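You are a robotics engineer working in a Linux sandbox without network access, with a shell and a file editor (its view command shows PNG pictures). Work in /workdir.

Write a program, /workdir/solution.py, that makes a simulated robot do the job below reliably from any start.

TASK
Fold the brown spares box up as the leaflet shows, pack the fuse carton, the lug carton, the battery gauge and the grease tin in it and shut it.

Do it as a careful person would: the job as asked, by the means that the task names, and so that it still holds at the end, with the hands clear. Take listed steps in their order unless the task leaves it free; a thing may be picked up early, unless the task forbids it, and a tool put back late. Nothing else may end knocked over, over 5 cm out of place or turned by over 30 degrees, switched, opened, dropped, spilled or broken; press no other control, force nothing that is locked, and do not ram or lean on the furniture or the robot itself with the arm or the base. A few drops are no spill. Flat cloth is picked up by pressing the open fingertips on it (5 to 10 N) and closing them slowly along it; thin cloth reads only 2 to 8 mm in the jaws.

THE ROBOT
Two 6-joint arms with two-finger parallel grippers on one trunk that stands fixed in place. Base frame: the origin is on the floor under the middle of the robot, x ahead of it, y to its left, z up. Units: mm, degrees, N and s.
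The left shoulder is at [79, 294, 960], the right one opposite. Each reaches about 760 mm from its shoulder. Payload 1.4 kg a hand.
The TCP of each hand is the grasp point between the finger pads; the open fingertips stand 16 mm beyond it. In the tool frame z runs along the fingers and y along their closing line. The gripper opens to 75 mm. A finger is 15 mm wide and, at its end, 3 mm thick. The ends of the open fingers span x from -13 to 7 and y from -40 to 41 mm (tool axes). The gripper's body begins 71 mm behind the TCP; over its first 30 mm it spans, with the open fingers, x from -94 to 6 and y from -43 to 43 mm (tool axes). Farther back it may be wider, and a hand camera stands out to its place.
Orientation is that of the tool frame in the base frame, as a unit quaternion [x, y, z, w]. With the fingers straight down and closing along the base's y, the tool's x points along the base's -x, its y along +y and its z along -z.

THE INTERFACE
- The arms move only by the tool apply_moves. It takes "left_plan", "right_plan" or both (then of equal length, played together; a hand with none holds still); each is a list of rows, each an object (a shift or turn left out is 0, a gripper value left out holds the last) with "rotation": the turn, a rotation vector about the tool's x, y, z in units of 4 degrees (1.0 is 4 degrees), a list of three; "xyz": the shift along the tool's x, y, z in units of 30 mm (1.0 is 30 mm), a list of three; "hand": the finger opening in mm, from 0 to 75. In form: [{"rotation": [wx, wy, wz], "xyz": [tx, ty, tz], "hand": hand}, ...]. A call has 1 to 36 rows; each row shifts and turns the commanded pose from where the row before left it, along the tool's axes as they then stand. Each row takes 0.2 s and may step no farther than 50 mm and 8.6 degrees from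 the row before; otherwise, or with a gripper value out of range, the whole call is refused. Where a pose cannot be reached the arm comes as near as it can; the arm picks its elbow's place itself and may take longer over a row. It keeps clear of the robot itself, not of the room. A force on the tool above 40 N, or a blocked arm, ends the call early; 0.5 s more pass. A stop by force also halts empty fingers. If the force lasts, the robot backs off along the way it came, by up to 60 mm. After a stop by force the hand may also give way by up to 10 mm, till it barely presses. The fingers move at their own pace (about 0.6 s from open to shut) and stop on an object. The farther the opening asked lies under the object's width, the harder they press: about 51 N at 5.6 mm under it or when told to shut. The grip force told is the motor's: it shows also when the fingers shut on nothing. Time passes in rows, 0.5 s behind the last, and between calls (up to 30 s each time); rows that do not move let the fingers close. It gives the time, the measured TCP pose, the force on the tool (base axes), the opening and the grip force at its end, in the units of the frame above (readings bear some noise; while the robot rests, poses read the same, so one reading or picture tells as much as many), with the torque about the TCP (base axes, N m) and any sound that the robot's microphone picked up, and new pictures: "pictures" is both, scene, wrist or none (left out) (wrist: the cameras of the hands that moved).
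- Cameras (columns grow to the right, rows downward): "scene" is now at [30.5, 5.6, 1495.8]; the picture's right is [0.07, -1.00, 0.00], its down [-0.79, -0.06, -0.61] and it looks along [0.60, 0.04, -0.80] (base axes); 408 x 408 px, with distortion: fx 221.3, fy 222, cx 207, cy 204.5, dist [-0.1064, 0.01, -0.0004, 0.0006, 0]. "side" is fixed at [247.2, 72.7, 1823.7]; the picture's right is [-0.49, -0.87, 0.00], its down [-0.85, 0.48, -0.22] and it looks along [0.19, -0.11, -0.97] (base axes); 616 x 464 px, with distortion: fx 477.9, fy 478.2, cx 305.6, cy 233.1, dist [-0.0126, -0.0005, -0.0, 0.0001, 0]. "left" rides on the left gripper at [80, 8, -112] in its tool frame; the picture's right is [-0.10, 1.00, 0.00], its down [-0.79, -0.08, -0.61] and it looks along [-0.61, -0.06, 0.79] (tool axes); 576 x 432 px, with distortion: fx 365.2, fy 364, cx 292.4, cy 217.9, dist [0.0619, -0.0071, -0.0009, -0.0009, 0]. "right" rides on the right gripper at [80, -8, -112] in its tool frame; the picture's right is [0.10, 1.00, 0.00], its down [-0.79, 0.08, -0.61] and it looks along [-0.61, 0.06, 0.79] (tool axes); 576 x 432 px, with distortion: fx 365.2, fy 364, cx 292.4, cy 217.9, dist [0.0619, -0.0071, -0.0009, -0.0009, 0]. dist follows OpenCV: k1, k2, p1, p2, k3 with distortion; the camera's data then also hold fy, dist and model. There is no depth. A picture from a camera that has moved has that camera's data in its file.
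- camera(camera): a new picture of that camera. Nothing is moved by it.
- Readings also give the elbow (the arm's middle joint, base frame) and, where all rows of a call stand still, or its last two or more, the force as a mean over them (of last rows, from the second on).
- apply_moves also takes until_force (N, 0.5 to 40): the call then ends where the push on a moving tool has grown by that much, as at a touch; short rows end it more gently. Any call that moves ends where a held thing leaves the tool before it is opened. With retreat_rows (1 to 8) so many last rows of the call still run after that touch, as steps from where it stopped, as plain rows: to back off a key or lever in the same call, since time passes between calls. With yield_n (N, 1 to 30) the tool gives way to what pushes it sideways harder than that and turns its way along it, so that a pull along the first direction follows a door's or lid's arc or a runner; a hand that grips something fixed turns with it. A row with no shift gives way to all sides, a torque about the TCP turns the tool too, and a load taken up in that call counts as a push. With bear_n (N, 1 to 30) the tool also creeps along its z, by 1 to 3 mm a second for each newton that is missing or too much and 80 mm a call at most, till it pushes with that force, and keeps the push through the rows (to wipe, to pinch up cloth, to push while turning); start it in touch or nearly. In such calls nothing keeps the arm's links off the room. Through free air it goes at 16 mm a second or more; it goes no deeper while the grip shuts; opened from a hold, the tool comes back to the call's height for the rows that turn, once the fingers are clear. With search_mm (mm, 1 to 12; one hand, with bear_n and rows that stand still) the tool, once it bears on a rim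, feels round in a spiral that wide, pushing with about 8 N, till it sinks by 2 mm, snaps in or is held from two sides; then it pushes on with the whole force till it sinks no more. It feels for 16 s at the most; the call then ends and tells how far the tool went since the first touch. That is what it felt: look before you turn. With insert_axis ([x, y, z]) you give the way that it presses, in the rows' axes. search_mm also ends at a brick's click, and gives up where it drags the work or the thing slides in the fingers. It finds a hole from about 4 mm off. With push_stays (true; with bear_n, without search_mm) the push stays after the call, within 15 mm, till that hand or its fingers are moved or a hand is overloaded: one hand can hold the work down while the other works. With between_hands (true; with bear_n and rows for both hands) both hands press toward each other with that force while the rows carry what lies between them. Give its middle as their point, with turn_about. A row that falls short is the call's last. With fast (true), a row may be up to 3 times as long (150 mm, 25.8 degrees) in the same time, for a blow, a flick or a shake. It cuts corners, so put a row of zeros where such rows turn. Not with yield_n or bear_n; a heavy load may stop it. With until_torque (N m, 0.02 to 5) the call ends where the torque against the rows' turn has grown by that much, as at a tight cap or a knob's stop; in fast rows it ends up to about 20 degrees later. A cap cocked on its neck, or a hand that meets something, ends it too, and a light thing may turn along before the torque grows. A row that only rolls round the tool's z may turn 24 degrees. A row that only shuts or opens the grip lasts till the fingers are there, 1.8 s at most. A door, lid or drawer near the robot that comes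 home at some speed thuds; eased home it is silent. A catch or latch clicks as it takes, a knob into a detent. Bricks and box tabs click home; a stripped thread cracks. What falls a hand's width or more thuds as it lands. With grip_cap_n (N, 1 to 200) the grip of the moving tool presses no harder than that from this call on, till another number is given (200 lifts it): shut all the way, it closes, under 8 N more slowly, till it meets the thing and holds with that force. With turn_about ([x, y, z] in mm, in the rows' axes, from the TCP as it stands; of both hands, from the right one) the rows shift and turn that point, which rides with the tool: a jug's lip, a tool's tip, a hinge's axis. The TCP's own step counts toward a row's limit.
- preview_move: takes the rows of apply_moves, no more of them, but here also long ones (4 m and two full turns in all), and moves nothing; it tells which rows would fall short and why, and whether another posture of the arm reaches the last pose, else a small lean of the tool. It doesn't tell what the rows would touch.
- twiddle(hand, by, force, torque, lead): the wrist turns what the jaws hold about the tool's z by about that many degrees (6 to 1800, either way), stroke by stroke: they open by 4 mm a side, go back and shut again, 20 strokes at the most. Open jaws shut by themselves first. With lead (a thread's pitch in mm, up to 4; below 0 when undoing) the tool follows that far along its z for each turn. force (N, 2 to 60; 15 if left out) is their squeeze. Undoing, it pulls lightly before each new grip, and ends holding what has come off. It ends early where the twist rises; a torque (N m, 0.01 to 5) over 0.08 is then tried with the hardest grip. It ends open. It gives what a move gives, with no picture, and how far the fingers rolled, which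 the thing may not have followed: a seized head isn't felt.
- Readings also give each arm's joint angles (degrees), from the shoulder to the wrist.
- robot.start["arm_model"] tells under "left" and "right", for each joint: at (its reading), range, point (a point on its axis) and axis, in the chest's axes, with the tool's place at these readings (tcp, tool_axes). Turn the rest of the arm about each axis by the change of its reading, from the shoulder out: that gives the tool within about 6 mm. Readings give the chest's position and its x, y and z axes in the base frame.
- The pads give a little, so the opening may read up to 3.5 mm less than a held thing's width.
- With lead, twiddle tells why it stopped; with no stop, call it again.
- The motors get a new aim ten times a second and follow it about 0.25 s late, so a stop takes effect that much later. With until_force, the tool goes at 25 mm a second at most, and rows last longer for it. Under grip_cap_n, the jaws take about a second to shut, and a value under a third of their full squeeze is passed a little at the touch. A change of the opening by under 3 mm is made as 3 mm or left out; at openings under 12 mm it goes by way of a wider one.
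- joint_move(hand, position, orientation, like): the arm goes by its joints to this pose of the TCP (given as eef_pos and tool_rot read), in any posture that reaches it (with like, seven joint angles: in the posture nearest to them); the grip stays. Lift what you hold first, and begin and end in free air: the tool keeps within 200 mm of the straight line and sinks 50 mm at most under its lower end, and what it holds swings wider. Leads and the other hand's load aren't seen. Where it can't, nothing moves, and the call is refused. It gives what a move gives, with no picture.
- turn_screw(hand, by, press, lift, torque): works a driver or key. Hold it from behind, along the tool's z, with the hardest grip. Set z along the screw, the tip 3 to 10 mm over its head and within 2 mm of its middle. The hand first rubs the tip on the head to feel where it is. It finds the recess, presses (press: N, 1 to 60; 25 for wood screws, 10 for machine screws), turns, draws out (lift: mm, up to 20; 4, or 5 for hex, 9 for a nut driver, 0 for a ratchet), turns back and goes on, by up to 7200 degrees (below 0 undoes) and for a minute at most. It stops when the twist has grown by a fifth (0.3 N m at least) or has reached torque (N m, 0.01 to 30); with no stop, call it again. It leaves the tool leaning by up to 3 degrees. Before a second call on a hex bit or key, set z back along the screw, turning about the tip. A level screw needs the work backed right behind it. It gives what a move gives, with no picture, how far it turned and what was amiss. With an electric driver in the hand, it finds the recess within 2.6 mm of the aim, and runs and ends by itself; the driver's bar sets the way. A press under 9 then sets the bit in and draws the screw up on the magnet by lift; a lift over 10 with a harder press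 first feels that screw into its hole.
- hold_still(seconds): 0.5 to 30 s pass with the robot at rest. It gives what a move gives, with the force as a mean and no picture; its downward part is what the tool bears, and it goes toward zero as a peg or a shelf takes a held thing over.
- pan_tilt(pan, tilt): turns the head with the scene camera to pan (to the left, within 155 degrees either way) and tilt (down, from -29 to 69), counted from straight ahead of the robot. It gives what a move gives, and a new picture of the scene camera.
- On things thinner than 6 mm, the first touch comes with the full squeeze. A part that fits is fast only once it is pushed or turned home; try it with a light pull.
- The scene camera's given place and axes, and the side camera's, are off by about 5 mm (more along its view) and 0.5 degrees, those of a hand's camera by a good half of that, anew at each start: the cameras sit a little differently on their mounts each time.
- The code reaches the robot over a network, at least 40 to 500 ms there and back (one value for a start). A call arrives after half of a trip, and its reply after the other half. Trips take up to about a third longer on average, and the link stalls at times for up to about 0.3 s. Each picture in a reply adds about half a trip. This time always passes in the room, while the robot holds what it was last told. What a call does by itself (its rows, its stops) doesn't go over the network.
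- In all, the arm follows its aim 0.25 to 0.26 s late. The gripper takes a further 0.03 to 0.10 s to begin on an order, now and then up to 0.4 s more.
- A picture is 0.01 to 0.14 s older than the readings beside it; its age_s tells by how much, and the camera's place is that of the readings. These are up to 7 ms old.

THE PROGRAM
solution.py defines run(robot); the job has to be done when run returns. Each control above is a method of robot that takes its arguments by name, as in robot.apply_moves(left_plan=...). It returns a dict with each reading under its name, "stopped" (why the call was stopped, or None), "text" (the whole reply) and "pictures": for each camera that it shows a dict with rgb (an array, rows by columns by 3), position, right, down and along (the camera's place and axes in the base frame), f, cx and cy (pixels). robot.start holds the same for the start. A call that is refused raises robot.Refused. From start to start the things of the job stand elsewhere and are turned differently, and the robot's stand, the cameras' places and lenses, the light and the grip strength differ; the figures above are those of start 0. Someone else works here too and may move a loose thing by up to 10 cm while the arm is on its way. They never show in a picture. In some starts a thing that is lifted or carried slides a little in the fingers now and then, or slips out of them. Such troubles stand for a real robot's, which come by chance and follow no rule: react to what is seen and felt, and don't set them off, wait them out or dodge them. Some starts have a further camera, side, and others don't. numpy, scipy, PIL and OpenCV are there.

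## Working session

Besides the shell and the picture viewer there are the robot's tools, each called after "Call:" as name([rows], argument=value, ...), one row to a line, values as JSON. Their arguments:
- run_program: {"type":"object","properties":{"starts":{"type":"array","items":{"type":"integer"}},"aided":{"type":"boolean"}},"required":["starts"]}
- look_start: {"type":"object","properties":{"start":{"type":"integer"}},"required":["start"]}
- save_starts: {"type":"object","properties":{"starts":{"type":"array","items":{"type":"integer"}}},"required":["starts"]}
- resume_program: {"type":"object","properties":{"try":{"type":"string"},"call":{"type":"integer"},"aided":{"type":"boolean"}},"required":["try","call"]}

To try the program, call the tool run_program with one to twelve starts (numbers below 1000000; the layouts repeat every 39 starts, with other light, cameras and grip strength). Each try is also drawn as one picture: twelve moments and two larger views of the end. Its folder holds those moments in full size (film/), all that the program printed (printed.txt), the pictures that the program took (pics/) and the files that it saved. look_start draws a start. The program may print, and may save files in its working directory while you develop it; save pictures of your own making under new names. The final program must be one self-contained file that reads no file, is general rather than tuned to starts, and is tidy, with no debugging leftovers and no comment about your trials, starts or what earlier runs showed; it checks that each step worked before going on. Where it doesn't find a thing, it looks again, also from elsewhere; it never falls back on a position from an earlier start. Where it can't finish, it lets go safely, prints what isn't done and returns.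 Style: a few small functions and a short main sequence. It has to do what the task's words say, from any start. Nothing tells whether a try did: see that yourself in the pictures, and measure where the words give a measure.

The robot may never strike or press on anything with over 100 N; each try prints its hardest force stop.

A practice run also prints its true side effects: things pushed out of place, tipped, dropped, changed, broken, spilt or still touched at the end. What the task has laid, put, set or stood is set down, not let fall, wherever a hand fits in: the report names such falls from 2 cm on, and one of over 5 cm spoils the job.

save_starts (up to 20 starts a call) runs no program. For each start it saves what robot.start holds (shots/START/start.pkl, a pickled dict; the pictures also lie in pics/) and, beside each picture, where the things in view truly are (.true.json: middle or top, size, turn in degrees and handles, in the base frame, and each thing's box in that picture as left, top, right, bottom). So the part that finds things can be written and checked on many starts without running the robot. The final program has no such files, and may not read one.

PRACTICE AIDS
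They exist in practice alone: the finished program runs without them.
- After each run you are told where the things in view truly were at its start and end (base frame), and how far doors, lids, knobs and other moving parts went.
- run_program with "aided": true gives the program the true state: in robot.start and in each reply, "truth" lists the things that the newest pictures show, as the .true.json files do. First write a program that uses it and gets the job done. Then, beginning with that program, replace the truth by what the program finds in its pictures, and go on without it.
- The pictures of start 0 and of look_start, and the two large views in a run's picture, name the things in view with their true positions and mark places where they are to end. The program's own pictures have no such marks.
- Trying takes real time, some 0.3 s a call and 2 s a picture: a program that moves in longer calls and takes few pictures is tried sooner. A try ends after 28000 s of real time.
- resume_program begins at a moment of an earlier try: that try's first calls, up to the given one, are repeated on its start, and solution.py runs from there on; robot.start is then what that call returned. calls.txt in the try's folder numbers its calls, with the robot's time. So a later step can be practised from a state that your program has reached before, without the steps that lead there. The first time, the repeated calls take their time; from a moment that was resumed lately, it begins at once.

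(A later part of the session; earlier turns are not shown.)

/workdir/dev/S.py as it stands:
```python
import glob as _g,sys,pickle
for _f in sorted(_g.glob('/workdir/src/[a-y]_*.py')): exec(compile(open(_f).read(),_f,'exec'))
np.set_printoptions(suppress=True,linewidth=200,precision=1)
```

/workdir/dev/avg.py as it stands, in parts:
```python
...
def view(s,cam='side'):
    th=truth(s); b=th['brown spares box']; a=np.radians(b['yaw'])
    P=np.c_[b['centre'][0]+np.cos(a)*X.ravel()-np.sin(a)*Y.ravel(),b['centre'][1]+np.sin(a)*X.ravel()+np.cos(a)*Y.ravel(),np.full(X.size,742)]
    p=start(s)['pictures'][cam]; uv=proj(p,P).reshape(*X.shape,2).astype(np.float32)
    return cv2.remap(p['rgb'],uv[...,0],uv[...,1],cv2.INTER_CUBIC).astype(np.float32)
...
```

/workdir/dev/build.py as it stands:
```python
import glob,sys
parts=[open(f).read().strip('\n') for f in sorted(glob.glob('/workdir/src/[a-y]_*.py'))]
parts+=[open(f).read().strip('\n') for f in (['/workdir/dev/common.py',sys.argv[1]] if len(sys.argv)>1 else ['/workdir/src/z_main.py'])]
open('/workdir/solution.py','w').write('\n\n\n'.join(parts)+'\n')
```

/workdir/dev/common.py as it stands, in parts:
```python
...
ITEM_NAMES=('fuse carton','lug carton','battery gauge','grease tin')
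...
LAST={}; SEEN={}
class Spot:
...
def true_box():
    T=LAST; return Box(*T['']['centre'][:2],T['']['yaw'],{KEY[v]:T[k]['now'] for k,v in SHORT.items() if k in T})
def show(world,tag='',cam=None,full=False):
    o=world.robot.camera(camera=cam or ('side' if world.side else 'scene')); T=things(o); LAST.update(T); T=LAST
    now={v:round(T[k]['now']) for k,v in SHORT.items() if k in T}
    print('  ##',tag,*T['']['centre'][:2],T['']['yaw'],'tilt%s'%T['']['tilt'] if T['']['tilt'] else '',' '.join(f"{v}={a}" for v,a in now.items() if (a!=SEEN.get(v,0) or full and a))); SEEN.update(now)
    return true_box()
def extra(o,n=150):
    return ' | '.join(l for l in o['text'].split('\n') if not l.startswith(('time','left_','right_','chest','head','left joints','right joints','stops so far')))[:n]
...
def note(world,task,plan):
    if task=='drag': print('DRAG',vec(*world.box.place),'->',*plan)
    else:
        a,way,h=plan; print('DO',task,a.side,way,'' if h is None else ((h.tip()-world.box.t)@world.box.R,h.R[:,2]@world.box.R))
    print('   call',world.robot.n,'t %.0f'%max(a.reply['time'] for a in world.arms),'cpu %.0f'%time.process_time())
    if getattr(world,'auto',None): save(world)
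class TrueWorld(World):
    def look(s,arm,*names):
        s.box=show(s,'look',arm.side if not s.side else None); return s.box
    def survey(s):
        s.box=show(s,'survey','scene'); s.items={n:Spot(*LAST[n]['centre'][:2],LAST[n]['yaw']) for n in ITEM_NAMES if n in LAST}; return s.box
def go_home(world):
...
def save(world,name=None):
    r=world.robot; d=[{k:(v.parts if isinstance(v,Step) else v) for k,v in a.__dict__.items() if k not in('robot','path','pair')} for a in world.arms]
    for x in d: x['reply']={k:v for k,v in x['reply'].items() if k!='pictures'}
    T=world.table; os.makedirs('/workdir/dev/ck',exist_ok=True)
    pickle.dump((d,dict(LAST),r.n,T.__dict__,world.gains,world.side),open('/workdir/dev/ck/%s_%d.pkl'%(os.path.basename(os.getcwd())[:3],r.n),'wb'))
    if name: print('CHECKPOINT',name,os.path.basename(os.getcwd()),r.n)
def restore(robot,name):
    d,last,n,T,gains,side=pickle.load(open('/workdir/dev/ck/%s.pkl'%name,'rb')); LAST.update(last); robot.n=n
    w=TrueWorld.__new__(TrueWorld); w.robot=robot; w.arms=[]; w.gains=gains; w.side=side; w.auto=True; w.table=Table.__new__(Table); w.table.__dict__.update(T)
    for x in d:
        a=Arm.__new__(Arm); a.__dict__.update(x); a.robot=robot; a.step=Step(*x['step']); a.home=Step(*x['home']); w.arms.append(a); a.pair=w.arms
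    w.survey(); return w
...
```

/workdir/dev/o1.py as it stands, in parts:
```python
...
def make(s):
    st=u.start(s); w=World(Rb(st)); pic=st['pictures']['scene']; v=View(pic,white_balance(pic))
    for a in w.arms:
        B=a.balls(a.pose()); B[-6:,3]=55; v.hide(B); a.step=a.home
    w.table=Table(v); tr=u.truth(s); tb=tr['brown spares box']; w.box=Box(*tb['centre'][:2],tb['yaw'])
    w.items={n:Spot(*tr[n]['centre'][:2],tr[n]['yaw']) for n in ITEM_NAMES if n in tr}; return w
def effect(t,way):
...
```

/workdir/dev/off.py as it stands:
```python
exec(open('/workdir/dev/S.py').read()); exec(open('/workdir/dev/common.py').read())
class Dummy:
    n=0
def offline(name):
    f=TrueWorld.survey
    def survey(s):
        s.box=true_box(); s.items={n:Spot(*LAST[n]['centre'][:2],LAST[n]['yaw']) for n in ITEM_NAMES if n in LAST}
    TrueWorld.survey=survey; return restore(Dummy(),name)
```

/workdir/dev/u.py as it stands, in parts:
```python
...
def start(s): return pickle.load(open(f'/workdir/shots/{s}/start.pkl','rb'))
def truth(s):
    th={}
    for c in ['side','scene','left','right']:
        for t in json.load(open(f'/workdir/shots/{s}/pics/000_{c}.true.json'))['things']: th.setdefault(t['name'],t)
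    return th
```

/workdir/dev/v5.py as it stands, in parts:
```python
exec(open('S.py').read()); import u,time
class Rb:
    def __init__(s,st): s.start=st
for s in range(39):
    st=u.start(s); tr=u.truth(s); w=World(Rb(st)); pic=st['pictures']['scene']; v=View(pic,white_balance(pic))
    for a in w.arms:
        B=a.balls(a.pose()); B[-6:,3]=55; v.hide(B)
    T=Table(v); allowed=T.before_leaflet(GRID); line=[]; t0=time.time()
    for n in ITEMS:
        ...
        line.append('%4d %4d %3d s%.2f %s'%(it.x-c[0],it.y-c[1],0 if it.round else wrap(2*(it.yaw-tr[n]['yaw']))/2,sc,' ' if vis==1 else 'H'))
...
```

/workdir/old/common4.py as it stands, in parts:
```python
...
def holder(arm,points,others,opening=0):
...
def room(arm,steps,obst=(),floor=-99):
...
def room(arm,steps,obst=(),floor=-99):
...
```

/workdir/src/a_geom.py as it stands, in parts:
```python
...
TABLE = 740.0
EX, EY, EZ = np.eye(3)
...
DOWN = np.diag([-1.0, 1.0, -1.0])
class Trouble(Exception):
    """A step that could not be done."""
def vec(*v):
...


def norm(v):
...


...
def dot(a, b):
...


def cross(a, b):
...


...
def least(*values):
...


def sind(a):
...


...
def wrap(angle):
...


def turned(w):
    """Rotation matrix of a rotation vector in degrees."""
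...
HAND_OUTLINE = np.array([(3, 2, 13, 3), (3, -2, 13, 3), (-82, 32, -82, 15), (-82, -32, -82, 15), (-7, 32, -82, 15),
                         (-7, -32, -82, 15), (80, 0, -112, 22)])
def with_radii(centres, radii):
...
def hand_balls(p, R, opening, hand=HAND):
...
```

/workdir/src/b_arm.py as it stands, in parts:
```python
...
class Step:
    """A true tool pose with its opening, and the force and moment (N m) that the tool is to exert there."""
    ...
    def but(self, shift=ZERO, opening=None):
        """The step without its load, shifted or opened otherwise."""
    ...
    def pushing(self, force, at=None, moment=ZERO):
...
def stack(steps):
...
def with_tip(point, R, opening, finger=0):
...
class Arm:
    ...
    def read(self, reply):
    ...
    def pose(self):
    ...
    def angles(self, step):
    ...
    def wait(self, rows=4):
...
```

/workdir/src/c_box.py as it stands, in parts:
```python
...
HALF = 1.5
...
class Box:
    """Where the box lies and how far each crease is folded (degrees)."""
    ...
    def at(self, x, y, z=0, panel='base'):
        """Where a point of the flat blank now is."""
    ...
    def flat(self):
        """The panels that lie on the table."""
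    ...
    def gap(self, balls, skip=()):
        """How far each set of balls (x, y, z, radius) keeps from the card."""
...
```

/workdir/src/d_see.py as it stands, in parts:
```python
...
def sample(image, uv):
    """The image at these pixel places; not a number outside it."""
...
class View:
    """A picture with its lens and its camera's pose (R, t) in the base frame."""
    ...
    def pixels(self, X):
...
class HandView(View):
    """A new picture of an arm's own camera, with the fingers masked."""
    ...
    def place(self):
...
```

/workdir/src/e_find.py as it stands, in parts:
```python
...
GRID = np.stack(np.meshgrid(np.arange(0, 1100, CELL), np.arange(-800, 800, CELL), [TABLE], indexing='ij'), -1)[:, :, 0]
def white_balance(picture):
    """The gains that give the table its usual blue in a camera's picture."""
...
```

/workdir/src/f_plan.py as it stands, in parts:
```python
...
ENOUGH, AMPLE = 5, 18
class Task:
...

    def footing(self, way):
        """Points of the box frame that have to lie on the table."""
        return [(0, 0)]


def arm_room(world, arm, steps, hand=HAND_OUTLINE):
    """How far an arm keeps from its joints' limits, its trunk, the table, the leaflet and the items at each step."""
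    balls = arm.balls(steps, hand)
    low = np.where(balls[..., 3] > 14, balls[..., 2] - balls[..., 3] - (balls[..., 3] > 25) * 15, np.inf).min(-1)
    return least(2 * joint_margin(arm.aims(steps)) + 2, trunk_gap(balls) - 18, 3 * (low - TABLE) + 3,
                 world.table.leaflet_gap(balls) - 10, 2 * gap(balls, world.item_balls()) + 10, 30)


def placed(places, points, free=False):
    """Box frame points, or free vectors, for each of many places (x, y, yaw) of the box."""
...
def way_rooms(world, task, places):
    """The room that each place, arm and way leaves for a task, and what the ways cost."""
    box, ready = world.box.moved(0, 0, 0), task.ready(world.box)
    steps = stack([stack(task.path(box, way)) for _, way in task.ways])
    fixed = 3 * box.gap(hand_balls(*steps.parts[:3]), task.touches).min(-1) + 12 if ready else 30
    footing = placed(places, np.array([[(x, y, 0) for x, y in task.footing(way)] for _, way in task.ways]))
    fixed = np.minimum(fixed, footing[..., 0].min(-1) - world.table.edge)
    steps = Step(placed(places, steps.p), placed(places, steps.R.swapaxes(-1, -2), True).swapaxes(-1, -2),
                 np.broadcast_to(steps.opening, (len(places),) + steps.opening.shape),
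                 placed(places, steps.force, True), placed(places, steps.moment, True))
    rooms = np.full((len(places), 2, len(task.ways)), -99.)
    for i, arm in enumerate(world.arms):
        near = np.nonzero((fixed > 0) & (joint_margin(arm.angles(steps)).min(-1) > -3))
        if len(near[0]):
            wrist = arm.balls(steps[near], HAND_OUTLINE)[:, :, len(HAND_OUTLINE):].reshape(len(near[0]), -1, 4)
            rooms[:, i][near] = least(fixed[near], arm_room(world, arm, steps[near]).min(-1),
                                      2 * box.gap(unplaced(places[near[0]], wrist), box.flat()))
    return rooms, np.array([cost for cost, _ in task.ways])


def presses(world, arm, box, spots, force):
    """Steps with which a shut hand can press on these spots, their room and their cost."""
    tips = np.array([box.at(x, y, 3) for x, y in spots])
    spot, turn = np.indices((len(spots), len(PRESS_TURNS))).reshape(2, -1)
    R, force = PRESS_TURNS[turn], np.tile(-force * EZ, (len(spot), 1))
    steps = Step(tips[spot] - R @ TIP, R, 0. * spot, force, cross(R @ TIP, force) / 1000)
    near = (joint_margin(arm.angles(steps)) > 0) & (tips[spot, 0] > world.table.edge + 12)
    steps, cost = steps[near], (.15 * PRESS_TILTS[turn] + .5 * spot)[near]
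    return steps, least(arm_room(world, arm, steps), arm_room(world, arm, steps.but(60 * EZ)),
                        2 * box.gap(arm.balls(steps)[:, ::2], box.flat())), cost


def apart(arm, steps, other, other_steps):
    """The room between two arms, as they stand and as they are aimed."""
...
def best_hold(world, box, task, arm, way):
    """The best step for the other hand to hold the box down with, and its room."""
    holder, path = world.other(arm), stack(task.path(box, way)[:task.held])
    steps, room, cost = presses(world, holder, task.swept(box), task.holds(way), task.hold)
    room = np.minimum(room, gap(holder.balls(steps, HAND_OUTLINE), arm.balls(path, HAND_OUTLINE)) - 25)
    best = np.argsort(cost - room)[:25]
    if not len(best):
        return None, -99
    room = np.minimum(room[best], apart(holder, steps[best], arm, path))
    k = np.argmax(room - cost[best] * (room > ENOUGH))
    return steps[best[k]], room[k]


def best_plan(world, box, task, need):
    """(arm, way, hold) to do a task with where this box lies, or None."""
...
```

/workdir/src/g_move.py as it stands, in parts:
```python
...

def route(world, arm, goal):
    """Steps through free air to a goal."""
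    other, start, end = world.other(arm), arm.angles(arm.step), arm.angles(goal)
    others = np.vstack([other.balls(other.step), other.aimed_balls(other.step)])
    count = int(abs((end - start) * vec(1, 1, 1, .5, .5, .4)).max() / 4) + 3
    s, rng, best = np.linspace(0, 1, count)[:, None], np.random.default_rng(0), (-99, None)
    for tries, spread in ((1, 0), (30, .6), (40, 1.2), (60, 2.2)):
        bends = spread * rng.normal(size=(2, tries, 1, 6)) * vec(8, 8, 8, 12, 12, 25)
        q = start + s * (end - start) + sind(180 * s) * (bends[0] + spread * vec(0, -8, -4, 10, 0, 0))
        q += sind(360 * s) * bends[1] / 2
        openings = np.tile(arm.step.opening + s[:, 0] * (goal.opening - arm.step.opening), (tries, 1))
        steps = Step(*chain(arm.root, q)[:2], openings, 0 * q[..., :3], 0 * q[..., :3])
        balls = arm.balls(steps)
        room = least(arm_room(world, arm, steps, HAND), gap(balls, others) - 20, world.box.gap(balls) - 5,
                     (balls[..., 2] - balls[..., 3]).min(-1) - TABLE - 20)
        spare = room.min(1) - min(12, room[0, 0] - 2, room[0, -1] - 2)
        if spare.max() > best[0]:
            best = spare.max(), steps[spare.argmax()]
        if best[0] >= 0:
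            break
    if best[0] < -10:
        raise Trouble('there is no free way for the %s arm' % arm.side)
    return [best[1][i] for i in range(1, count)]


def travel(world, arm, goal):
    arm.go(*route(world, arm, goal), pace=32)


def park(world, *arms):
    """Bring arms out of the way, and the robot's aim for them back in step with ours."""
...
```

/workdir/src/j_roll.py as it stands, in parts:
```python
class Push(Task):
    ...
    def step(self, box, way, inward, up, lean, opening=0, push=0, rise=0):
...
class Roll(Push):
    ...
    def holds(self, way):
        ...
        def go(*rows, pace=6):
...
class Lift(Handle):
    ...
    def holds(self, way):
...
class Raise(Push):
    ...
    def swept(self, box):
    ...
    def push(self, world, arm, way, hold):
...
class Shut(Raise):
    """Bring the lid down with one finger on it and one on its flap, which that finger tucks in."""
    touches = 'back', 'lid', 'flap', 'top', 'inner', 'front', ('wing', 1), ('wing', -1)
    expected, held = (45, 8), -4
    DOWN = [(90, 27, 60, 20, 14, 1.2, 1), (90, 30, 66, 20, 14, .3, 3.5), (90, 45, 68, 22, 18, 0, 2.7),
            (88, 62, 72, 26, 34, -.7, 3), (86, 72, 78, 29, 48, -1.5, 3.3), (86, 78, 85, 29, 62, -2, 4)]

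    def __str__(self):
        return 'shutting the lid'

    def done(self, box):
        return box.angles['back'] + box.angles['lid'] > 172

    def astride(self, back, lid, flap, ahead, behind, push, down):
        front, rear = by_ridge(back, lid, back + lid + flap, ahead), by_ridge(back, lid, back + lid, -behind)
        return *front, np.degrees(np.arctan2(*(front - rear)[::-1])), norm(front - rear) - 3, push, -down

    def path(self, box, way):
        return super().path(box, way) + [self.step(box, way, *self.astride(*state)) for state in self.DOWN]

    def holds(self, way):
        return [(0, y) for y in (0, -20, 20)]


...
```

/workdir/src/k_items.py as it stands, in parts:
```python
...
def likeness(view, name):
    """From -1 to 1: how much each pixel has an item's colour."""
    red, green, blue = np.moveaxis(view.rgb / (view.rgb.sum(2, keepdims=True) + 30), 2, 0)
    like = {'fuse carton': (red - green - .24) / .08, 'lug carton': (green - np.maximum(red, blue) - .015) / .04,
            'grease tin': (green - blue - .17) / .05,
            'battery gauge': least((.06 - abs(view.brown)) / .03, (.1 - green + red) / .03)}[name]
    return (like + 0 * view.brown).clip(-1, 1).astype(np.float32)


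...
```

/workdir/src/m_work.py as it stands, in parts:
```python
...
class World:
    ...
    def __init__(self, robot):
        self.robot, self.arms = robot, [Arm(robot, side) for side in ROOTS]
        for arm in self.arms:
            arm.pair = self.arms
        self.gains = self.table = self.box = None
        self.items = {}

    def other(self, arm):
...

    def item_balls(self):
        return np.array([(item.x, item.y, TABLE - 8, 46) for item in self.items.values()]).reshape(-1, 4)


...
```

View /tmp/m.png

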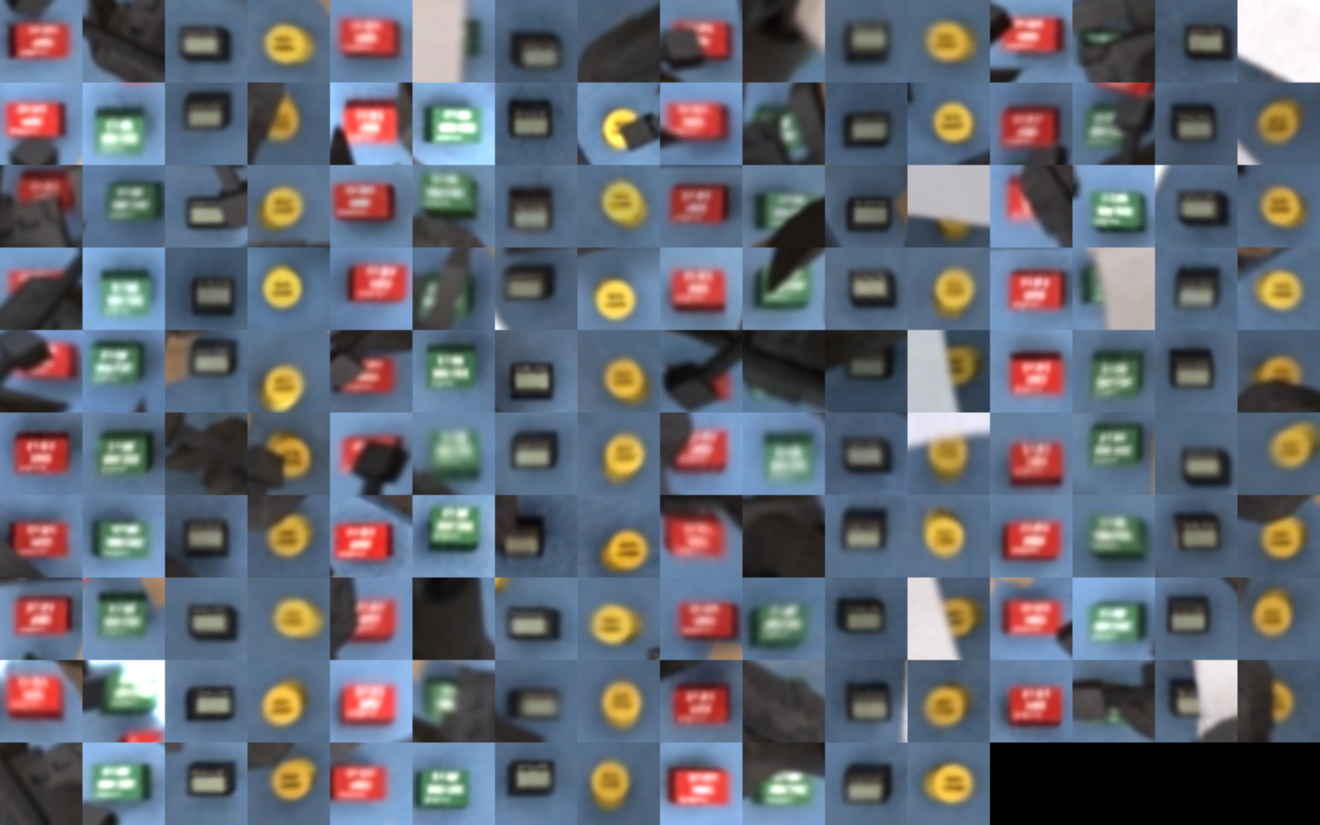

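```bash
cd /workdir/dev && cat > v7.py <<'E'
exec(open('S.py').read()); import u,time
# colour profiles across item rims, in wrist + scene pictures
np.set_printoptions(precision=2)
for cam in ('scene','left','right'):
  P={n:[] for n in ITEMS}
  for s in range(39):
    st=u.start(s); tr=u.truth(s); pic=st['pictures'][cam]
    try: v=View(pic,white_balance(pic))
    except Exception as e: continue
    for n in ITEMS:
        c=vec(*tr[n]['centre']); c[2]=TABLE+19
        g=np.stack([*np.meshgrid(np.arange(-60,60,2.),np.arange(-60,60,2.)),np.zeros((60,60))],-1)+c
        im=sample(v.rgb,v.pixels(g)).reshape(-1,3); im=im[np.isfinite(im[:,0])]
        if len(im)<3000 or (c-v.t)@v.R[:,2]<50: continue
        ch=im/(im.sum(1,keepdims=True)+30); r,g,b=ch.T
        key={'fuse carton':r-g,'lug carton':g-np.maximum(r,b),'grease tin':g-b,'battery gauge':-im.sum(1)}[n]
        k=np.argsort(-key)[150:300]; P[n].append(np.r_[np.median(ch[k],0),np.median(im[k].sum(1)),np.median(ch,0),np.median(im.sum(1))])
  for n in ITEMS:
    if P[n]:
        a=np.array(P[n]); r,g,b=a[:,:3].T; print(cam,n,len(a),'r-g',np.percentile(r-g,[25,50,75]),'g-b',np.percentile(g-b,[25,50,75]),'sum',np.percentile(a[:,3],[10,50,90]).round(),'tab',np.median(a[:,4:],0))
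E
python3 v7.py 2>&1 | grep -v Warn; ls ../runs/061_start0/pics | head; ls ../runs/061_start0/pics | wc -l
```

```text
scene fuse carton 39 r-g [0.31 0.34 0.36] g-b [-0.    0.01  0.01] sum [195. 249. 290.] tab [  0.25   0.29   0.36 299.23]
scene lug carton 39 r-g [-0.1  -0.09 -0.05] g-b [0.04 0.06 0.07] sum [119. 232. 312.] tab [  0.24   0.3    0.35 270.39]
scene battery gauge 39 r-g [-0.03 -0.01 -0.  ] g-b [-0.03 -0.02 -0.01] sum [ 96. 110. 125.] tab [  0.23   0.29   0.36 238.17]
scene grease tin 39 r-g [0.07 0.08 0.09] g-b [0.2  0.21 0.22] sum [249. 341. 389.] tab [  0.24   0.3    0.36 256.76]
left fuse carton 16 r-g [0.38 0.43 0.45] g-b [0.01 0.02 0.02] sum [162. 239. 337.] tab [  0.24   0.29   0.37 289.77]
left lug carton 25 r-g [-0.14 -0.12 -0.  ] g-b [0.01 0.07 0.1 ] sum [127. 194. 285.] tab [  0.25   0.29   0.31 227.95]
left battery gauge 2 r-g [0.02 0.03 0.04] g-b [0.01 0.02 0.02] sum [ 96. 103. 110.] tab [  0.26   0.29   0.31 202.52]
left grease tin 1 r-g [0.1 0.1 0.1] g-b [0.24 0.24 0.24] sum [360. 360. 360.] tab [  0.29   0.3    0.26 243.33]
right lug carton 3 r-g [-0.13 -0.12 -0.05] g-b [0.05 0.1  0.1 ] sum [126. 200. 242.] tab [  0.25   0.3    0.3  253.25]
right battery gauge 24 r-g [0.01 0.02 0.07] g-b [-0.    0.01  0.06] sum [ 47.  93. 144.] tab [  0.24   0.29   0.33 233.42]
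right grease tin 26 r-g [0.07 0.07 0.08] g-b [0.08 0.23 0.23] sum [ 51. 291. 389.] tab [  0.26   0.29   0.31 243.66]
1794_scene.json
1794_scene.png
1795_scene.json
1795_scene.png
1797_side.json
1797_side.png
1804_side.json
1804_side.png
1806_scene.json
1806_scene.png
42
```

```bash
cd /workdir && python3 - <<'E'
import re
p='src/k_items.py'; s=open(p).read()
a=s.index("    like = {'fuse carton'"); b=s.index("    return (like + 0")
s=s[:a]+"""    like = {'fuse carton': (red - green - .17) / .07, 'grease tin': (green - blue - .135) / .04,
            'lug carton': least((2 * green - red - blue - .045) / .04, (green - red + .01) / .02),
            'battery gauge': least((.065 - abs(view.brown)) / .025, (.06 - abs(green - red)) / .015,
                                   (480 - view.rgb.sum(2)) / 60)}[name]
"""+s[b:]
open(p,'w').write(s)
E
cd dev && python3 v5.py 2>&1 | grep -v Warn
```

```text
 0    4    3   0 s0.35 H | -549 -1184  82 s0.00 H |  271  209 -21 s0.27   |    3   -6   0 s0.54   0.5
 1    5   15   0 s0.42 H | -384 -1269 -89 s0.00 H |   62  352 -73 s0.11 H | -533 -535   0 s0.00 H 0.5
 2 -586 -1189 -51 s0.00 H |   -8   -5   3 s0.56 H |    3    0 -86 s0.29 H | -508 -492   0 s0.00 H 0.5
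 3 -503 -1296   7 s0.00 H |  -14 -641  87 s-0.20 H |  173  305   5 s0.10 H |    4    8   0 s0.44   0.5
 4 -462 -1283  13 s0.00 H |   -7   12   0 s0.64   |   -4   15  -2 s0.35 H | -518 -487   0 s0.00 H 0.5
 5    2    2   0 s0.74   | -508 -1213 -37 s0.00 H |   98  459  19 s0.27 H |    5   -1   0 s0.25 H 0.5
 6   -2    2   0 s0.66   |    0    2  -1 s0.33 H |    1   -5  -1 s0.56   |    5   -2   0 s0.24 H 0.5
 7   -1    2   1 s0.69   |   -1    2  -1 s0.62   |   12    2 -89 s0.16   |   -2    4   0 s0.29   0.5
 8 -328 -1369  58 s0.00 H | -416 -1350 -38 s0.00 H |    9  -12  86 s0.11   |   12   -2   0 s0.52   0.5
 9 -558 -1215 -64 s0.00 H |    1   12   3 s0.39 H |    1   15  83 s0.28   |    2    3   0 s0.28 H 0.5
10 -459 -1118  40 s0.00 H | -640 -1198  17 s0.00 H |  195  424  71 s0.19 H | -620 -500   0 s0.00 H 0.5
11   12   14  84 s0.21 H |    2    4  -1 s0.55   |  172  341  28 s0.22 H | -307 -762   0 s0.00 H 0.5
12   10   15  -1 s0.60   | -125 -807  60 s-0.24 H |   14    2   0 s0.66   |    8    1   0 s0.47   0.4
13   13   11   1 s0.58   | -561 -1091 -26 s0.00 H |  316 -282  77 s0.30 H |   15   10   0 s0.34 H 0.4
14    6   -4  77 s0.10 H |   -4    1   3 s0.46   |  -12    5   1 s0.38   |   -8    0   0 s0.34   0.4
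15 -419 -1332 -23 s0.00 H | -575 -1399  87 s0.00 H |    6    2  24 s0.15   |    7    3   0 s0.44   0.4
16  597 -850  43 s0.01 H | -415 -1206 -71 s0.00 H |  453  972 -53 s0.30 H |  534 -198   0 s0.00 H 0.4
17 -515 -1302 -43 s0.00 H | -671 -1255 -79 s0.00 H |  127  609 -24 s0.28   |    5  -13   0 s0.36   0.4
18    3   -1   3 s0.50   | -578 -1166  54 s0.00 H | -176  247 -48 s0.02 H |    7   -2   0 s0.36 H 0.4
19   -3   -8   3 s0.28 H |   -5  -10   1 s0.68   |  -69  808 -48 s0.19   | -477 -433   0 s0.00 H 0.5
20  -14  -16  65 s0.14 H | -743 -1148 -32 s0.00 H |   16   -6   3 s0.24   |    4   -2   0 s0.37   0.5
21 -393 -1307  15 s0.00 H | -510 -1274 -54 s0.00 H |    3   -8  88 s0.36 H |    2    4   0 s0.41   0.5
22    0    8   1 s0.50   | -370 -1444 -18 s0.00 H |    4   10   9 s0.28   | -533 -560   0 s0.00 H 0.5
23    8    4   0 s0.51   |  183 -727  22 s-0.41 H |    9    2 -30 s0.21   |    6    3   0 s0.35   0.5
24 -440 -1309  13 s0.00 H | -559 -1316  73 s0.00 H |  289  289  73 s0.20 H | -523 -574   0 s0.00 H 0.5
25   -1  -34 -43 s0.03 H | -586 -1271 -80 s0.00 H |  188 -520 -43 s0.08 H | -570 -436   0 s0.00 H 0.4
26 -567 -1383  56 s0.00 H | -594 -1264  49 s0.00 H |   -4    5  11 s0.23   |    3    5   0 s0.34   0.4
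27   -1    1   0 s0.43   |   -2    0   1 s0.64   |  215 -488  19 s0.22 H | -542 -470   0 s0.00 H 0.4
28    4    5   1 s0.82   | -535 -1080  81 s0.00 H |    4   -5 -14 s0.27   |   10  -10   0 s0.27 H 0.4
29 -378 -1292  15 s0.00 H | -590 -1233  22 s0.00 H |    6   -4  22 s0.22   |    4   -4   0 s0.57   0.4
30 -447 -1281   2 s0.00 H | -619 -1211  37 s0.00 H |  448 -196  72 s0.26 H | -608 -573   0 s0.00 H 0.4
31    8    6   2 s0.42 H |    9    3  77 s0.07 H |  418  466  13 s0.20 H | -484 -545   0 s0.00 H 0.4
32 -594 -1244 -66 s0.00 H |    0   -2   0 s0.42 H |  430 -179  70 s0.30 H | -461 -521   0 s0.00 H 0.4
33 -403 -1099 -40 s0.00 H |  109  481  14 s0.20 H |  153 1168  16 s0.22   |    5   -4   0 s0.27   0.4
34   10    4  -2 s0.66   |   10    2   1 s0.70   |   10   -4 -11 s0.31   | -580 -432   0 s0.00 H 0.4
35   -6    1   0 s0.50   |   -8    2   0 s0.71   |   -1 1116  85 s0.17   |  -12    6   0 s0.15   0.4
36    0    4   2 s0.63   |    1    4  -1 s0.47   |    1   -5  -1 s0.40 H |    0   -5   0 s0.26 H 0.4
37    9    3   0 s0.34 H |   12   -5 -81 s0.22 H |   11    3   1 s0.29   |    1    0   0 s0.06 H 0.5
38   -3    4   0 s0.64   |  -10    0 -83 s0.06 H |  333  371  28 s0.06 H | -568 -486   0 s0.00 H 0.4
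```

```bash
cd /workdir && ls runs | tr '\n' ' '; echo; ls dev/cal; ls runs/044_start*/pics 2>/dev/null | head -12 | tr '\n' ' '; du -sh runs; df -h . | tail -1
```

```text
003_start0 004_start0 005_start0 006_start0 007_start1 008_start1 009_start1 010_start1 010_start19 010_start33 011_start1 012_start1 013_start1 013_start25 013_start4 013_start9 014_start1 015_start1 016_start1 017_start1 018_start1 019_start1 020_start1 021_start1 022_start1 023_start1 024_start1 025_start1 026_start1 027_start1 028_start1 029_start1 030_start1 031_start1 032_start1 033_start1 034_start1 035_start1 036_start1 037_start1 038_start1 039_start1 040_start1 041_start1 042_start0 043_start0 044_start0 045_start0 046_start0 047_start0 048_start0 049_start0 050_start0 051_start0 052_start0 053_start0 054_start0 055_start0 056_start0 057_start0 058_start0 059_start0 060_start0 061_start0 
0.pkl
1.pkl
138_scene.json 138_scene.png 139_scene.json 139_scene.png 141_side.json 141_side.png 144_left.json 144_left.png 149_left.json 149_left.png 151_left.json 151_left.png 1.1G	runs
/dev/vda        252G  2.6G   79G   4% /
```

```bash
cd /workdir && cat > src/k_items.py <<'E'
# ---------------------------------------------------------------- the items
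# name: length, width and height; its place in the box (x, y, yaw)

ITEMS = {'fuse carton': ((70, 45, 18), (-43, -19, 90)), 'lug carton': ((65, 48, 20), (43, -21, 90)),
         'battery gauge': ((58, 42, 20), (-41, 45, 0)), 'grease tin': ((50, 50, 19), (43, 43, 90))}


def likeness(view, name):
    """From -1 to 1: how much each pixel has an item's colour."""
    red, green, blue = np.moveaxis(view.rgb / (view.rgb.sum(2, keepdims=True) + 30), 2, 0)
    like = {'fuse carton': (red - green - .17) / .07, 'grease tin': (green - blue - .135) / .04,
            'lug carton': least((2 * green - red - blue - .045) / .04, (green - red + .01) / .02),
            'battery gauge': least((.065 - abs(view.brown)) / .025, (.06 - abs(green - red)) / .015,
                                   (480 - view.rgb.sum(2)) / 60)}[name]
    return (like + 0 * view.brown).clip(-1, 1).astype(np.float32)


class Item:
    """A thing to pack, and where it lies."""

    def __init__(self, name, x, y, yaw, floor=TABLE):
        self.name, self.floor, self.size = name, floor, vec(*ITEMS[name][0])
        self.x, self.y, self.yaw = self.place = vec(x, y, yaw)
        self.round = self.size[0] == self.size[1]

    def rim(self):
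        """Points round the item's outline, and the way out at each."""
        if self.round:
            out = turned(np.arange(0, 360, 10)[:, None] * EZ)[..., 0]
            return out * self.size[0] / 2, out
        out = np.repeat([EX, EY, -EX, -EY], 9, axis=0)
        return (out + cross(EZ, out) * np.tile(np.linspace(-.85, .85, 9), 4)[:, None]) * self.size / 2, out

    def balls(self):
        rim, out = self.rim()
        return with_radii(placed(self.place[None], rim - 9 * out)[0] + (self.floor + 11) * EZ, 11)

    def fitted(self, view, reach, turn=90):
        """The item where its outline best fits a picture, within a reach of this place, and how well (0 to 1)."""
        like, (rim, out), best = likeness(view, self.name), self.rim(), self.place
        pixel, turn = norm(view.t - (self.x, self.y, self.floor)) / view.f[0], 0 if self.round else turn
        letters = cv2.morphologyEx(np.nan_to_num(like, nan=-1), cv2.MORPH_CLOSE, np.ones((int(6 / pixel) | 3,) * 2))
        like = np.maximum(like, letters)
        for part in (1, .3, .1, .03):
            steps = np.linspace(-part, part, 13 if part == 1 else 7)
            tried = best + np.array(list(itertools.product(reach * steps, reach * steps, np.unique(turn * steps))))
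            P, n = placed(tried, rim) + self.floor * EZ, placed(tried, out, True)
            P[..., 2] += self.size[2] * (dot(view.t - P, n) < 0)
            d = max(pixel, reach * part / 6, 1)
            inner, near_in, near_out, outer = (sample(like, view.pixels(P + k * d * n)) for k in (-1.3, -.5, .5, 1.3))
            score = np.nan_to_num(np.minimum(inner, -outer) + .25 * (near_in - near_out)).mean(1)
            best = tried[score.argmax()]
        return Item(self.name, *best, self.floor), score.max() / 1.5

    def width(self, turn):
        return self.size[int(turn % 180 == 0)]

    def turns(self, width=None):
        """The hand's turns against the item at which the jaws can take it, or take it across this width."""
        return [turn for turn in range(0, 360, 30 if self.round else 90)
                if self.width(turn) < 66 and width in (None, self.width(turn))]

    def grasp(self, way, spare=0, up=0):
        """The hand about the item: turned against it, tilted about the closing line, and wider by spare."""
        turn, tilt = way
        R = turned((self.yaw + turn) * EZ) @ turned(tilt * EY) @ DOWN
        contact = vec(self.x, self.y, self.floor + 11.5 + 4 * abs(sind(tilt)) + up)
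        return Step(contact - R @ vec(-1, 0, 9), R, min(75, self.width(turn) + spare))


def spot_item(view, name, allowed):
    """The best place for an item anywhere on these cells of the table, and how well it fits there."""
    like = np.nan_to_num(sample(likeness(view, name), view.pixels(GRID + 14 * EZ))).clip(0, 1)
    score = (2 * cv2.blur(like, (11, 11)) - 1.5 * cv2.blur(like, (27, 27))) * allowed
    found = []
    for _ in range(3):
        i, j = np.unravel_index(score.argmax(), score.shape)
        found.append(Item(name, *GRID[i, j, :2], 0).fitted(view, 18))
        score[max(i - 12, 0):i + 13, max(j - 12, 0):j + 13] = 0
    return max(found, key=lambda option: option[1])
E
cat > src/l_pack.py <<'E'
def grasp_rooms(world, item, ways):
    """The room that each arm has to take or set down an item in each of these ways."""
    steps = stack([stack([item.grasp(way, 24, up) for up in (0, 75)]) for way in ways])
    others = np.array([other.balls() for other in world.items.values() if other.name != item.name])
    hands = hand_balls(*steps.parts[:3])
    fixed = 3 * np.minimum(world.box.gap(hands, world.box.flat()), gap(hands, others) + 2)
    return np.array([np.minimum(fixed, arm_room(world, arm, steps, items=others)).min(-1) for arm in world.arms])


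def pick(world, arm, name, ways):
    """Take an item in the best of these ways, and lift it; gives the way."""
    for _ in range(4):
        item = world.items[name]
        rooms = grasp_rooms(world, item, ways)[world.arms.index(arm)]
        if rooms.max() < 0:
            break
        way = ways[rooms.argmax()]
        travel(world, arm, item.grasp(way, 40, 75))
        seen = world.look_at(arm, item)
        if norm((seen.place - item.place) * (1, 1, .5)) < 20:
            arm.go(seen.grasp(way, 24, 25), pace=15)
            arm.go(seen.grasp(way, 24), pace=5)
            arm.grip = 22
            arm.wait(7)
            arm.go(seen.grasp(way, 0, 75), pace=10)
            check_grip(arm, item, way)
            del world.items[name]
            return way
    raise Trouble('the %s could not be picked up' % name)


def check_grip(arm, item, way):
    if abs(arm.width + 1 - item.width(way[0])) > 5:
        raise Trouble('the %s is not in the fingers' % item.name)


def held_shift(world, arm, item, way):
    """How far a carried item has slid from the middle of the jaws."""
    check_grip(arm, item, way)
    shift = arm.pose().p - item.grasp(way).p
    held = Item(item.name, *(item.place + shift * (1, 1, 0)), item.floor + shift[2])
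    seen, fit = held.fitted(HandView(arm), 14, 6)
    along = turned((item.yaw + way[0]) * EZ)[:, 0]
    print('held', seen.place - held.place, '%.2f' % fit, arm.width)
    return along * ((seen.place - held.place) @ along) * (fit > .25)


def set_down(arm, item, way, slid):
    """Lower a held item till it stands, and let go."""
    item = Item(item.name, *(item.place - slid), item.floor)
    arm.go(item.grasp(way, 0, 75), item.grasp(way, 0, 28), pace=12)
    arm.go(item.grasp(way, 0, -2), pace=4)
    check_grip(arm, item, way)
    standing = arm.pose().p[2] < arm.step.p[2] + 12
    if standing:
        arm.grip = 0
        arm.go(item.grasp(way, 10), pace=3)
        arm.wait(2)
    arm.go(item.grasp(way, 10, 30), item.grasp(way, 10, 75), pace=12)
    return standing


class Pack(Task):
    """Carry an item to its place in the box."""
    touches, TILTS = ['base'], (0, 15, -15, 30, -30)

    def __init__(self, world, name, after):
        self.world, self.name, self.after = world, name, after
        self.item = self.berth(Box(0, 0, 0))
        self.ways = [(.2 * abs(tilt), (turn - self.item.yaw, tilt)) for turn in (90, 270) for tilt in self.TILTS]

    def __str__(self):
        return 'packing the ' + self.name

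    def done(self, box):
        return self.name in self.world.packed

    def berth(self, box):
        x, y, yaw = ITEMS[self.name][1]
        return Item(self.name, *box.at(x, y)[:2], box.yaw + yaw, TABLE + 2 * HALF)

    def path(self, box, way):
        return [self.berth(box).grasp(way, 10, up) for up in (75, 30, 0)]

    def picks(self, way):
        return [(turn, way[1]) for turn in self.item.turns(self.item.width(way[0]))]

    def limits(self):
        item = self.world.items[self.name]
        return np.transpose([grasp_rooms(self.world, item, self.picks(way)).max(1) for _, way in self.ways])

    def do(self, world, arm, way, _):
        pick(world, arm, self.name, self.picks(way))
        travel(world, arm, self.path(world.box, way)[0], 25)
        for _ in range(3):
            berth = self.berth(world.look(arm))
            if set_down(arm, berth, way, held_shift(world, arm, berth, way)):
                break
        else:
            raise Trouble('the %s does not go into the box' % self.name)
        arm.go(berth.grasp(way, 40, 75))
        seen, fit = berth.fitted(HandView(arm), 20, 20)
        print('packed', (seen.place - berth.place) @ world.box.R, '%.2f' % fit)
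        if fit > .2:
            world.packed.add(self.name)
E
python3 - <<'E'
def sub(p,a,b):
    s=open(p).read(); assert a in s,(p,a); open(p,'w').write(s.replace(a,b))
sub('src/f_plan.py',"def arm_room(world, arm, steps, hand=HAND_OUTLINE):","def arm_room(world, arm, steps, hand=HAND_OUTLINE, items=None):")
sub('src/f_plan.py',"    balls = arm.balls(steps, hand)\n    low","    balls, items = arm.balls(steps, hand), world.item_balls() if items is None else items\n    low")
sub('src/f_plan.py',"2 * gap(balls, world.item_balls()) + 10, 30)","2 * gap(balls, items) + 10, 30)")
sub('src/f_plan.py',"    def footing(self, way):\n        \"\"\"Points","    def limits(self):\n        \"\"\"The most room that each arm and way can have, wherever the box lies.\"\"\"\n        return 30\n\n    def footing(self, way):\n        \"\"\"Points")
sub('src/f_plan.py',"    return rooms, np.array([cost","    return np.minimum(rooms, task.limits()), np.array([cost")
sub('src/g_move.py','def route(world, arm, goal):\n    """Steps through free air to a goal."""','def route(world, arm, goal, wide):\n    """Steps through free air to a goal, keeping wider of the box by so much."""')
sub('src/g_move.py',"world.box.gap(balls) - 5,\n                     (balls[..., 2] - balls[..., 3]).min(-1) - TABLE - 20)","world.box.gap(balls) - 5 - wide,\n                     (balls[..., 2] - balls[..., 3]).min(-1) - TABLE - 20 - wide)")
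sub('src/g_move.py',"def travel(world, arm, goal):\n    arm.go(*route(world, arm, goal), pace=32)","def travel(world, arm, goal, wide=0):\n    arm.go(*route(world, arm, goal, wide), pace=32 - .5 * wide)")
sub('src/m_work.py',"        self.items = {}\n","        self.items, self.packed = {}, set()\n")
sub('src/m_work.py',"    def item_balls(self):","""    def look_at(self, arm, item):
        \"\"\"Where a loose item lies, as the hand over it sees it.\"\"\"
        view = HandView(arm)
        seen, fit = item.fitted(view, 24, 45)
        if fit < .45:
            seen, fit = spot_item(view, item.name, norm(GRID[..., :2] - item.place[:2]) < 150)
        print('look_at', item.name, seen.place - item.place, '%.2f' % fit)
        if fit < .3:
            raise Trouble('the %s is not where it was' % item.name)
        self.items[item.name] = seen = Item(item.name, seen.x, seen.y, item.yaw + wrap(2 * (seen.yaw - item.yaw)) / 2 * (not item.round))
        return seen

    def item_balls(self):""")
s=open('dev/common.py').read()
s=s.replace("s.items={n:Spot(*LAST[n]['centre'][:2],LAST[n]['yaw']) for n in ITEM_NAMES if n in LAST}; return s.box","true_items(s); return s.box")
s=s.replace("def show(world","""def true_items(w):
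    b=true_box(); w.packed={n for n in ITEM_NAMES if n in LAST and (abs((vec(*LAST[n]['centre'])-b.t)@b.R)[:2]<(85,62)).all()}
    w.items={n:Item(n,*LAST[n]['centre'][:2],LAST[n]['yaw']) for n in ITEM_NAMES if n in LAST and n not in w.packed}
def show(world""")
open('dev/common.py','w').write(s)
sub('dev/off.py',"s.items={n:Spot(*LAST[n]['centre'][:2],LAST[n]['yaw']) for n in ITEM_NAMES if n in LAST}","true_items(s)")
sub('dev/o1.py',"Spot(*tr","Item(n,*tr")
E
cat > dev/o4.py <<'E'
exec(open('off.py').read())
w=offline('061_1745'); print(w.box.place,{n:i.place for n,i in w.items.items()},[ (n,LAST[n]) for n in ITEM_NAMES][:1])
for n in ITEMS:
    P=Pack(w,n,[]); t0=time.time(); print(n,P.limits(),'\n',way_rooms(w,P,vec(*w.box.place)[None])[0][0]); p=best_plan(w,w.box,P,ENOUGH); print(p and (p[0].side,p[1]),time.time()-t0)
E
cd dev && python3 o4.py
```

```text
(389.0, 17.0, 179.0) {'fuse carton': array([366., 419.,  59.]), 'lug carton': array([524., 359., -31.]), 'battery gauge': array([ 457., -380.,  108.]), 'grease tin': array([ 522., -293.,  139.])} [('fuse carton', {'name': 'fuse carton', 'centre': [366.0, 419.0, 749.0], 'size': [70.0, 45.0, 18.0], 'yaw': 59.0, 'tilt': 0, 'foot_top_z': [740.0, 758.0]})]
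fuse carton [[  30.    30.    30.     3.8   30.    30.    30.    30.     3.8   30. ]
 [ -77.3  -77.3  -77.4 -100.   -77.5  -77.3  -77.3  -77.4 -100.   -77.5]] 
 [[  30.   -99.    30.   -99.    30.    -9.7   -0.8  -99.   -99.   -99. ]
 [ -99.   -99.   -99.  -100.   -99.   -99.   -99.   -77.4 -100.   -77.5]]
('left', (np.float64(0.0), 0)) 0.08234834671020508
lug carton [[ 15.9 -42.5  30.  -40.7  30.   15.9 -42.5  30.  -40.7  30. ]
 [-77.3 -77.3 -77.3 -77.3 -77.3 -77.3 -77.3 -77.3 -77.3 -77.3]] 
 [[ 15.9 -42.5  30.  -99.   30.  -99.  -42.5 -99.  -99.  -99. ]
 [-99.  -99.  -99.  -99.  -99.  -77.3 -99.  -77.3 -99.  -77.3]]
('left', (np.float64(0.0), -15)) 0.08019876480102539
battery gauge [[-77.2 -77.2 -77.1 -77.1 -77.1 -77.2 -77.2 -77.1 -77.1 -77.1]
 [ 30.   16.9  30.  -46.6  30.   30.   16.9  30.  -46.6  30. ]] 
 [[-99.  -99.  -77.1 -99.  -77.1 -99.  -99.  -99.  -99.  -99. ]
 [-99.  -99.  -99.  -99.  -99.   30.  -99.   15.8 -99.  -99. ]]
('right', (np.float64(270.0), 0)) 0.07909393310546875
grease tin [[-77.2 -77.1 -77.1 -72.3 -77.1 -77.2 -77.1 -77.1 -72.3 -77.1]
 [ 30.   30.   30.   30.   30.   30.   30.   30.   30.   30. ]] 
 [[-77.2 -99.  -77.1 -99.  -77.1 -99.  -99.  -99.  -99.  -99. ]
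 [-99.  -99.  -99.  -99.  -99.   30.   29.5  20.2 -99.  -99. ]]
('right', (np.float64(180.0), 0)) 0.1531202793121338
```

```bash
cd /workdir && python3 - <<'E'
def sub(p,a,b):
    s=open(p).read(); assert a in s,(p,a); open(p,'w').write(s.replace(a,b))
sub('src/f_plan.py',"tips = np.array([box.at(x, y, 3) for x, y in spots])","tips = np.array([box.at(*spot) + 2 * HALF * EZ for spot in spots])")
sub('src/f_plan.py',"    room = np.minimum(room[best], apart(holder, steps[best], arm, path))","    room = least(room[best], apart(holder, steps[best], arm, path), 2 * swept.gap(holder.balls(steps[best]), box.flat()))")
sub('src/f_plan.py',"    steps, room, cost = presses(world, holder, task.swept(box), task.holds(way), task.hold)","    swept = task.swept(box)\n    steps, room, cost = presses(world, holder, swept, task.holds(way), task.hold)")
sub('src/j_roll.py',"        return [(0, y) for y in (0, -20, 20)]","        return [(x, -20, 19) for x in (-32, 32, -48, 48)]")
sub('src/j_roll.py',"""[(90, 27, 60, 20, 14, 1.2, 1), (90, 30, 66, 20, 14, .3, 3.5), (90, 45, 68, 22, 18, 0, 2.7),
            (88, 62, 72, 26, 34""","""[(90, 27, 60, 25, 14, 1.2, 1), (90, 33, 66, 25, 14, .3, 3.5), (90, 45, 68, 25, 18, 0, 2.7),
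            (88, 62, 72, 27, 34""")
E
cat > dev/t24.py <<'E'
def trial(robot):
    w=restore(robot,'061_1745'); S=Shut([])
    for n in ITEMS:
        P=Pack(w,n,[]); plan=best_plan(w,w.box,P,ENOUGH); note(w,P,plan); P.do(w,*plan); b=show(w); print('true',(vec(*LAST[n]['centre'])-P.berth(b).place*(1,1,0))@b.R,LAST[n]['yaw'],LAST[n]['tilt']); park(w,plan[0]); w.survey()
    plan=best_plan(w,w.box,S,0); note(w,S,plan); arm,way,hold=plan; h=w.other(arm)
    def st(tag=''):
        p=arm.pose(); t=(p.tip(-way[1])-box.at(0,76.5))@box.R*(1,-1,1); e=(arm.step.tip(-way[1])-box.at(0,76.5))@box.R*(1,-1,1); r=(p.tip(way[1])-box.at(0,76.5))@box.R*(1,-1,1)
        print(tag,'aim',e[1:],'F',(arm.step.force@box.R*(1,-1,1))[1:],'front',t[1:],'rear',r[1:],'w%.0f'%arm.width,extra(arm.reply,60),end=''); show(w)
    box=S.push(w,arm,way,hold); st(); save(w,'pushed')
    for s in S.path(box,way)[-6:-4]: arm.go(s,pace=6); st()
    h.go(h.step.but(),pace=4); st('eased'); h.go(h.step.but(-55*h.step.R[:,2])); w.box=S.swept(box); park(w,h); st('free'); save(w,'free')
    for s in S.path(box,way)[-4:]: arm.go(s,pace=6); st()
    save(w,'over'); assert true_box().angles['lid']>50
    p=arm.pose(); tip=p.tip(way[1]); R0=arm.step.R; op=arm.step.opening
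    for i in range(7):
        arm.go(with_tip(tip,R0,op-3.2*i,way[1]).pushing(box.way(0,2.5,-10),tip),pace=3); st()
        if arm.pose().tip(way[1])[2]<TABLE+58: break
    tip=arm.pose().tip(way[1]); R1=S.step(box,way,0,0,15).R
    arm.go(with_tip(tip,R1,arm.step.opening,way[1]).pushing(-10*EZ,tip),pace=5); st('rolled')
    arm.go(with_tip(tip,R1,0,way[1]).pushing(-10*EZ,tip),pace=5); arm.wait(); st('closed'); save(w,'pressed')
    for up in (0,10,60): arm.go(arm.step.but(up*EZ),pace=4); st()
    for i in range(3): robot.hold_still(seconds=20); show(w,'end',full=True)
E
cat >> dev/o4.py <<'E'
w.items={}; S=Shut([]); p=best_plan(w,w.box,S,0); w.robot.n=0; w.auto=False; note(w,S,p); print(best_hold(w,w.box,S,*p[:2])[1])
E
cd dev && python3 o4.py | tail -3; cd .. && python3 dev/build.py dev/t24.py
```

```text
DO shutting the lid right (0, -1, -15) (array([ 48., -20.,  22.]), array([-0. ,  0.5, -0.9]))
   call 0 t 3900 cpu 1
17.591571852340067
```

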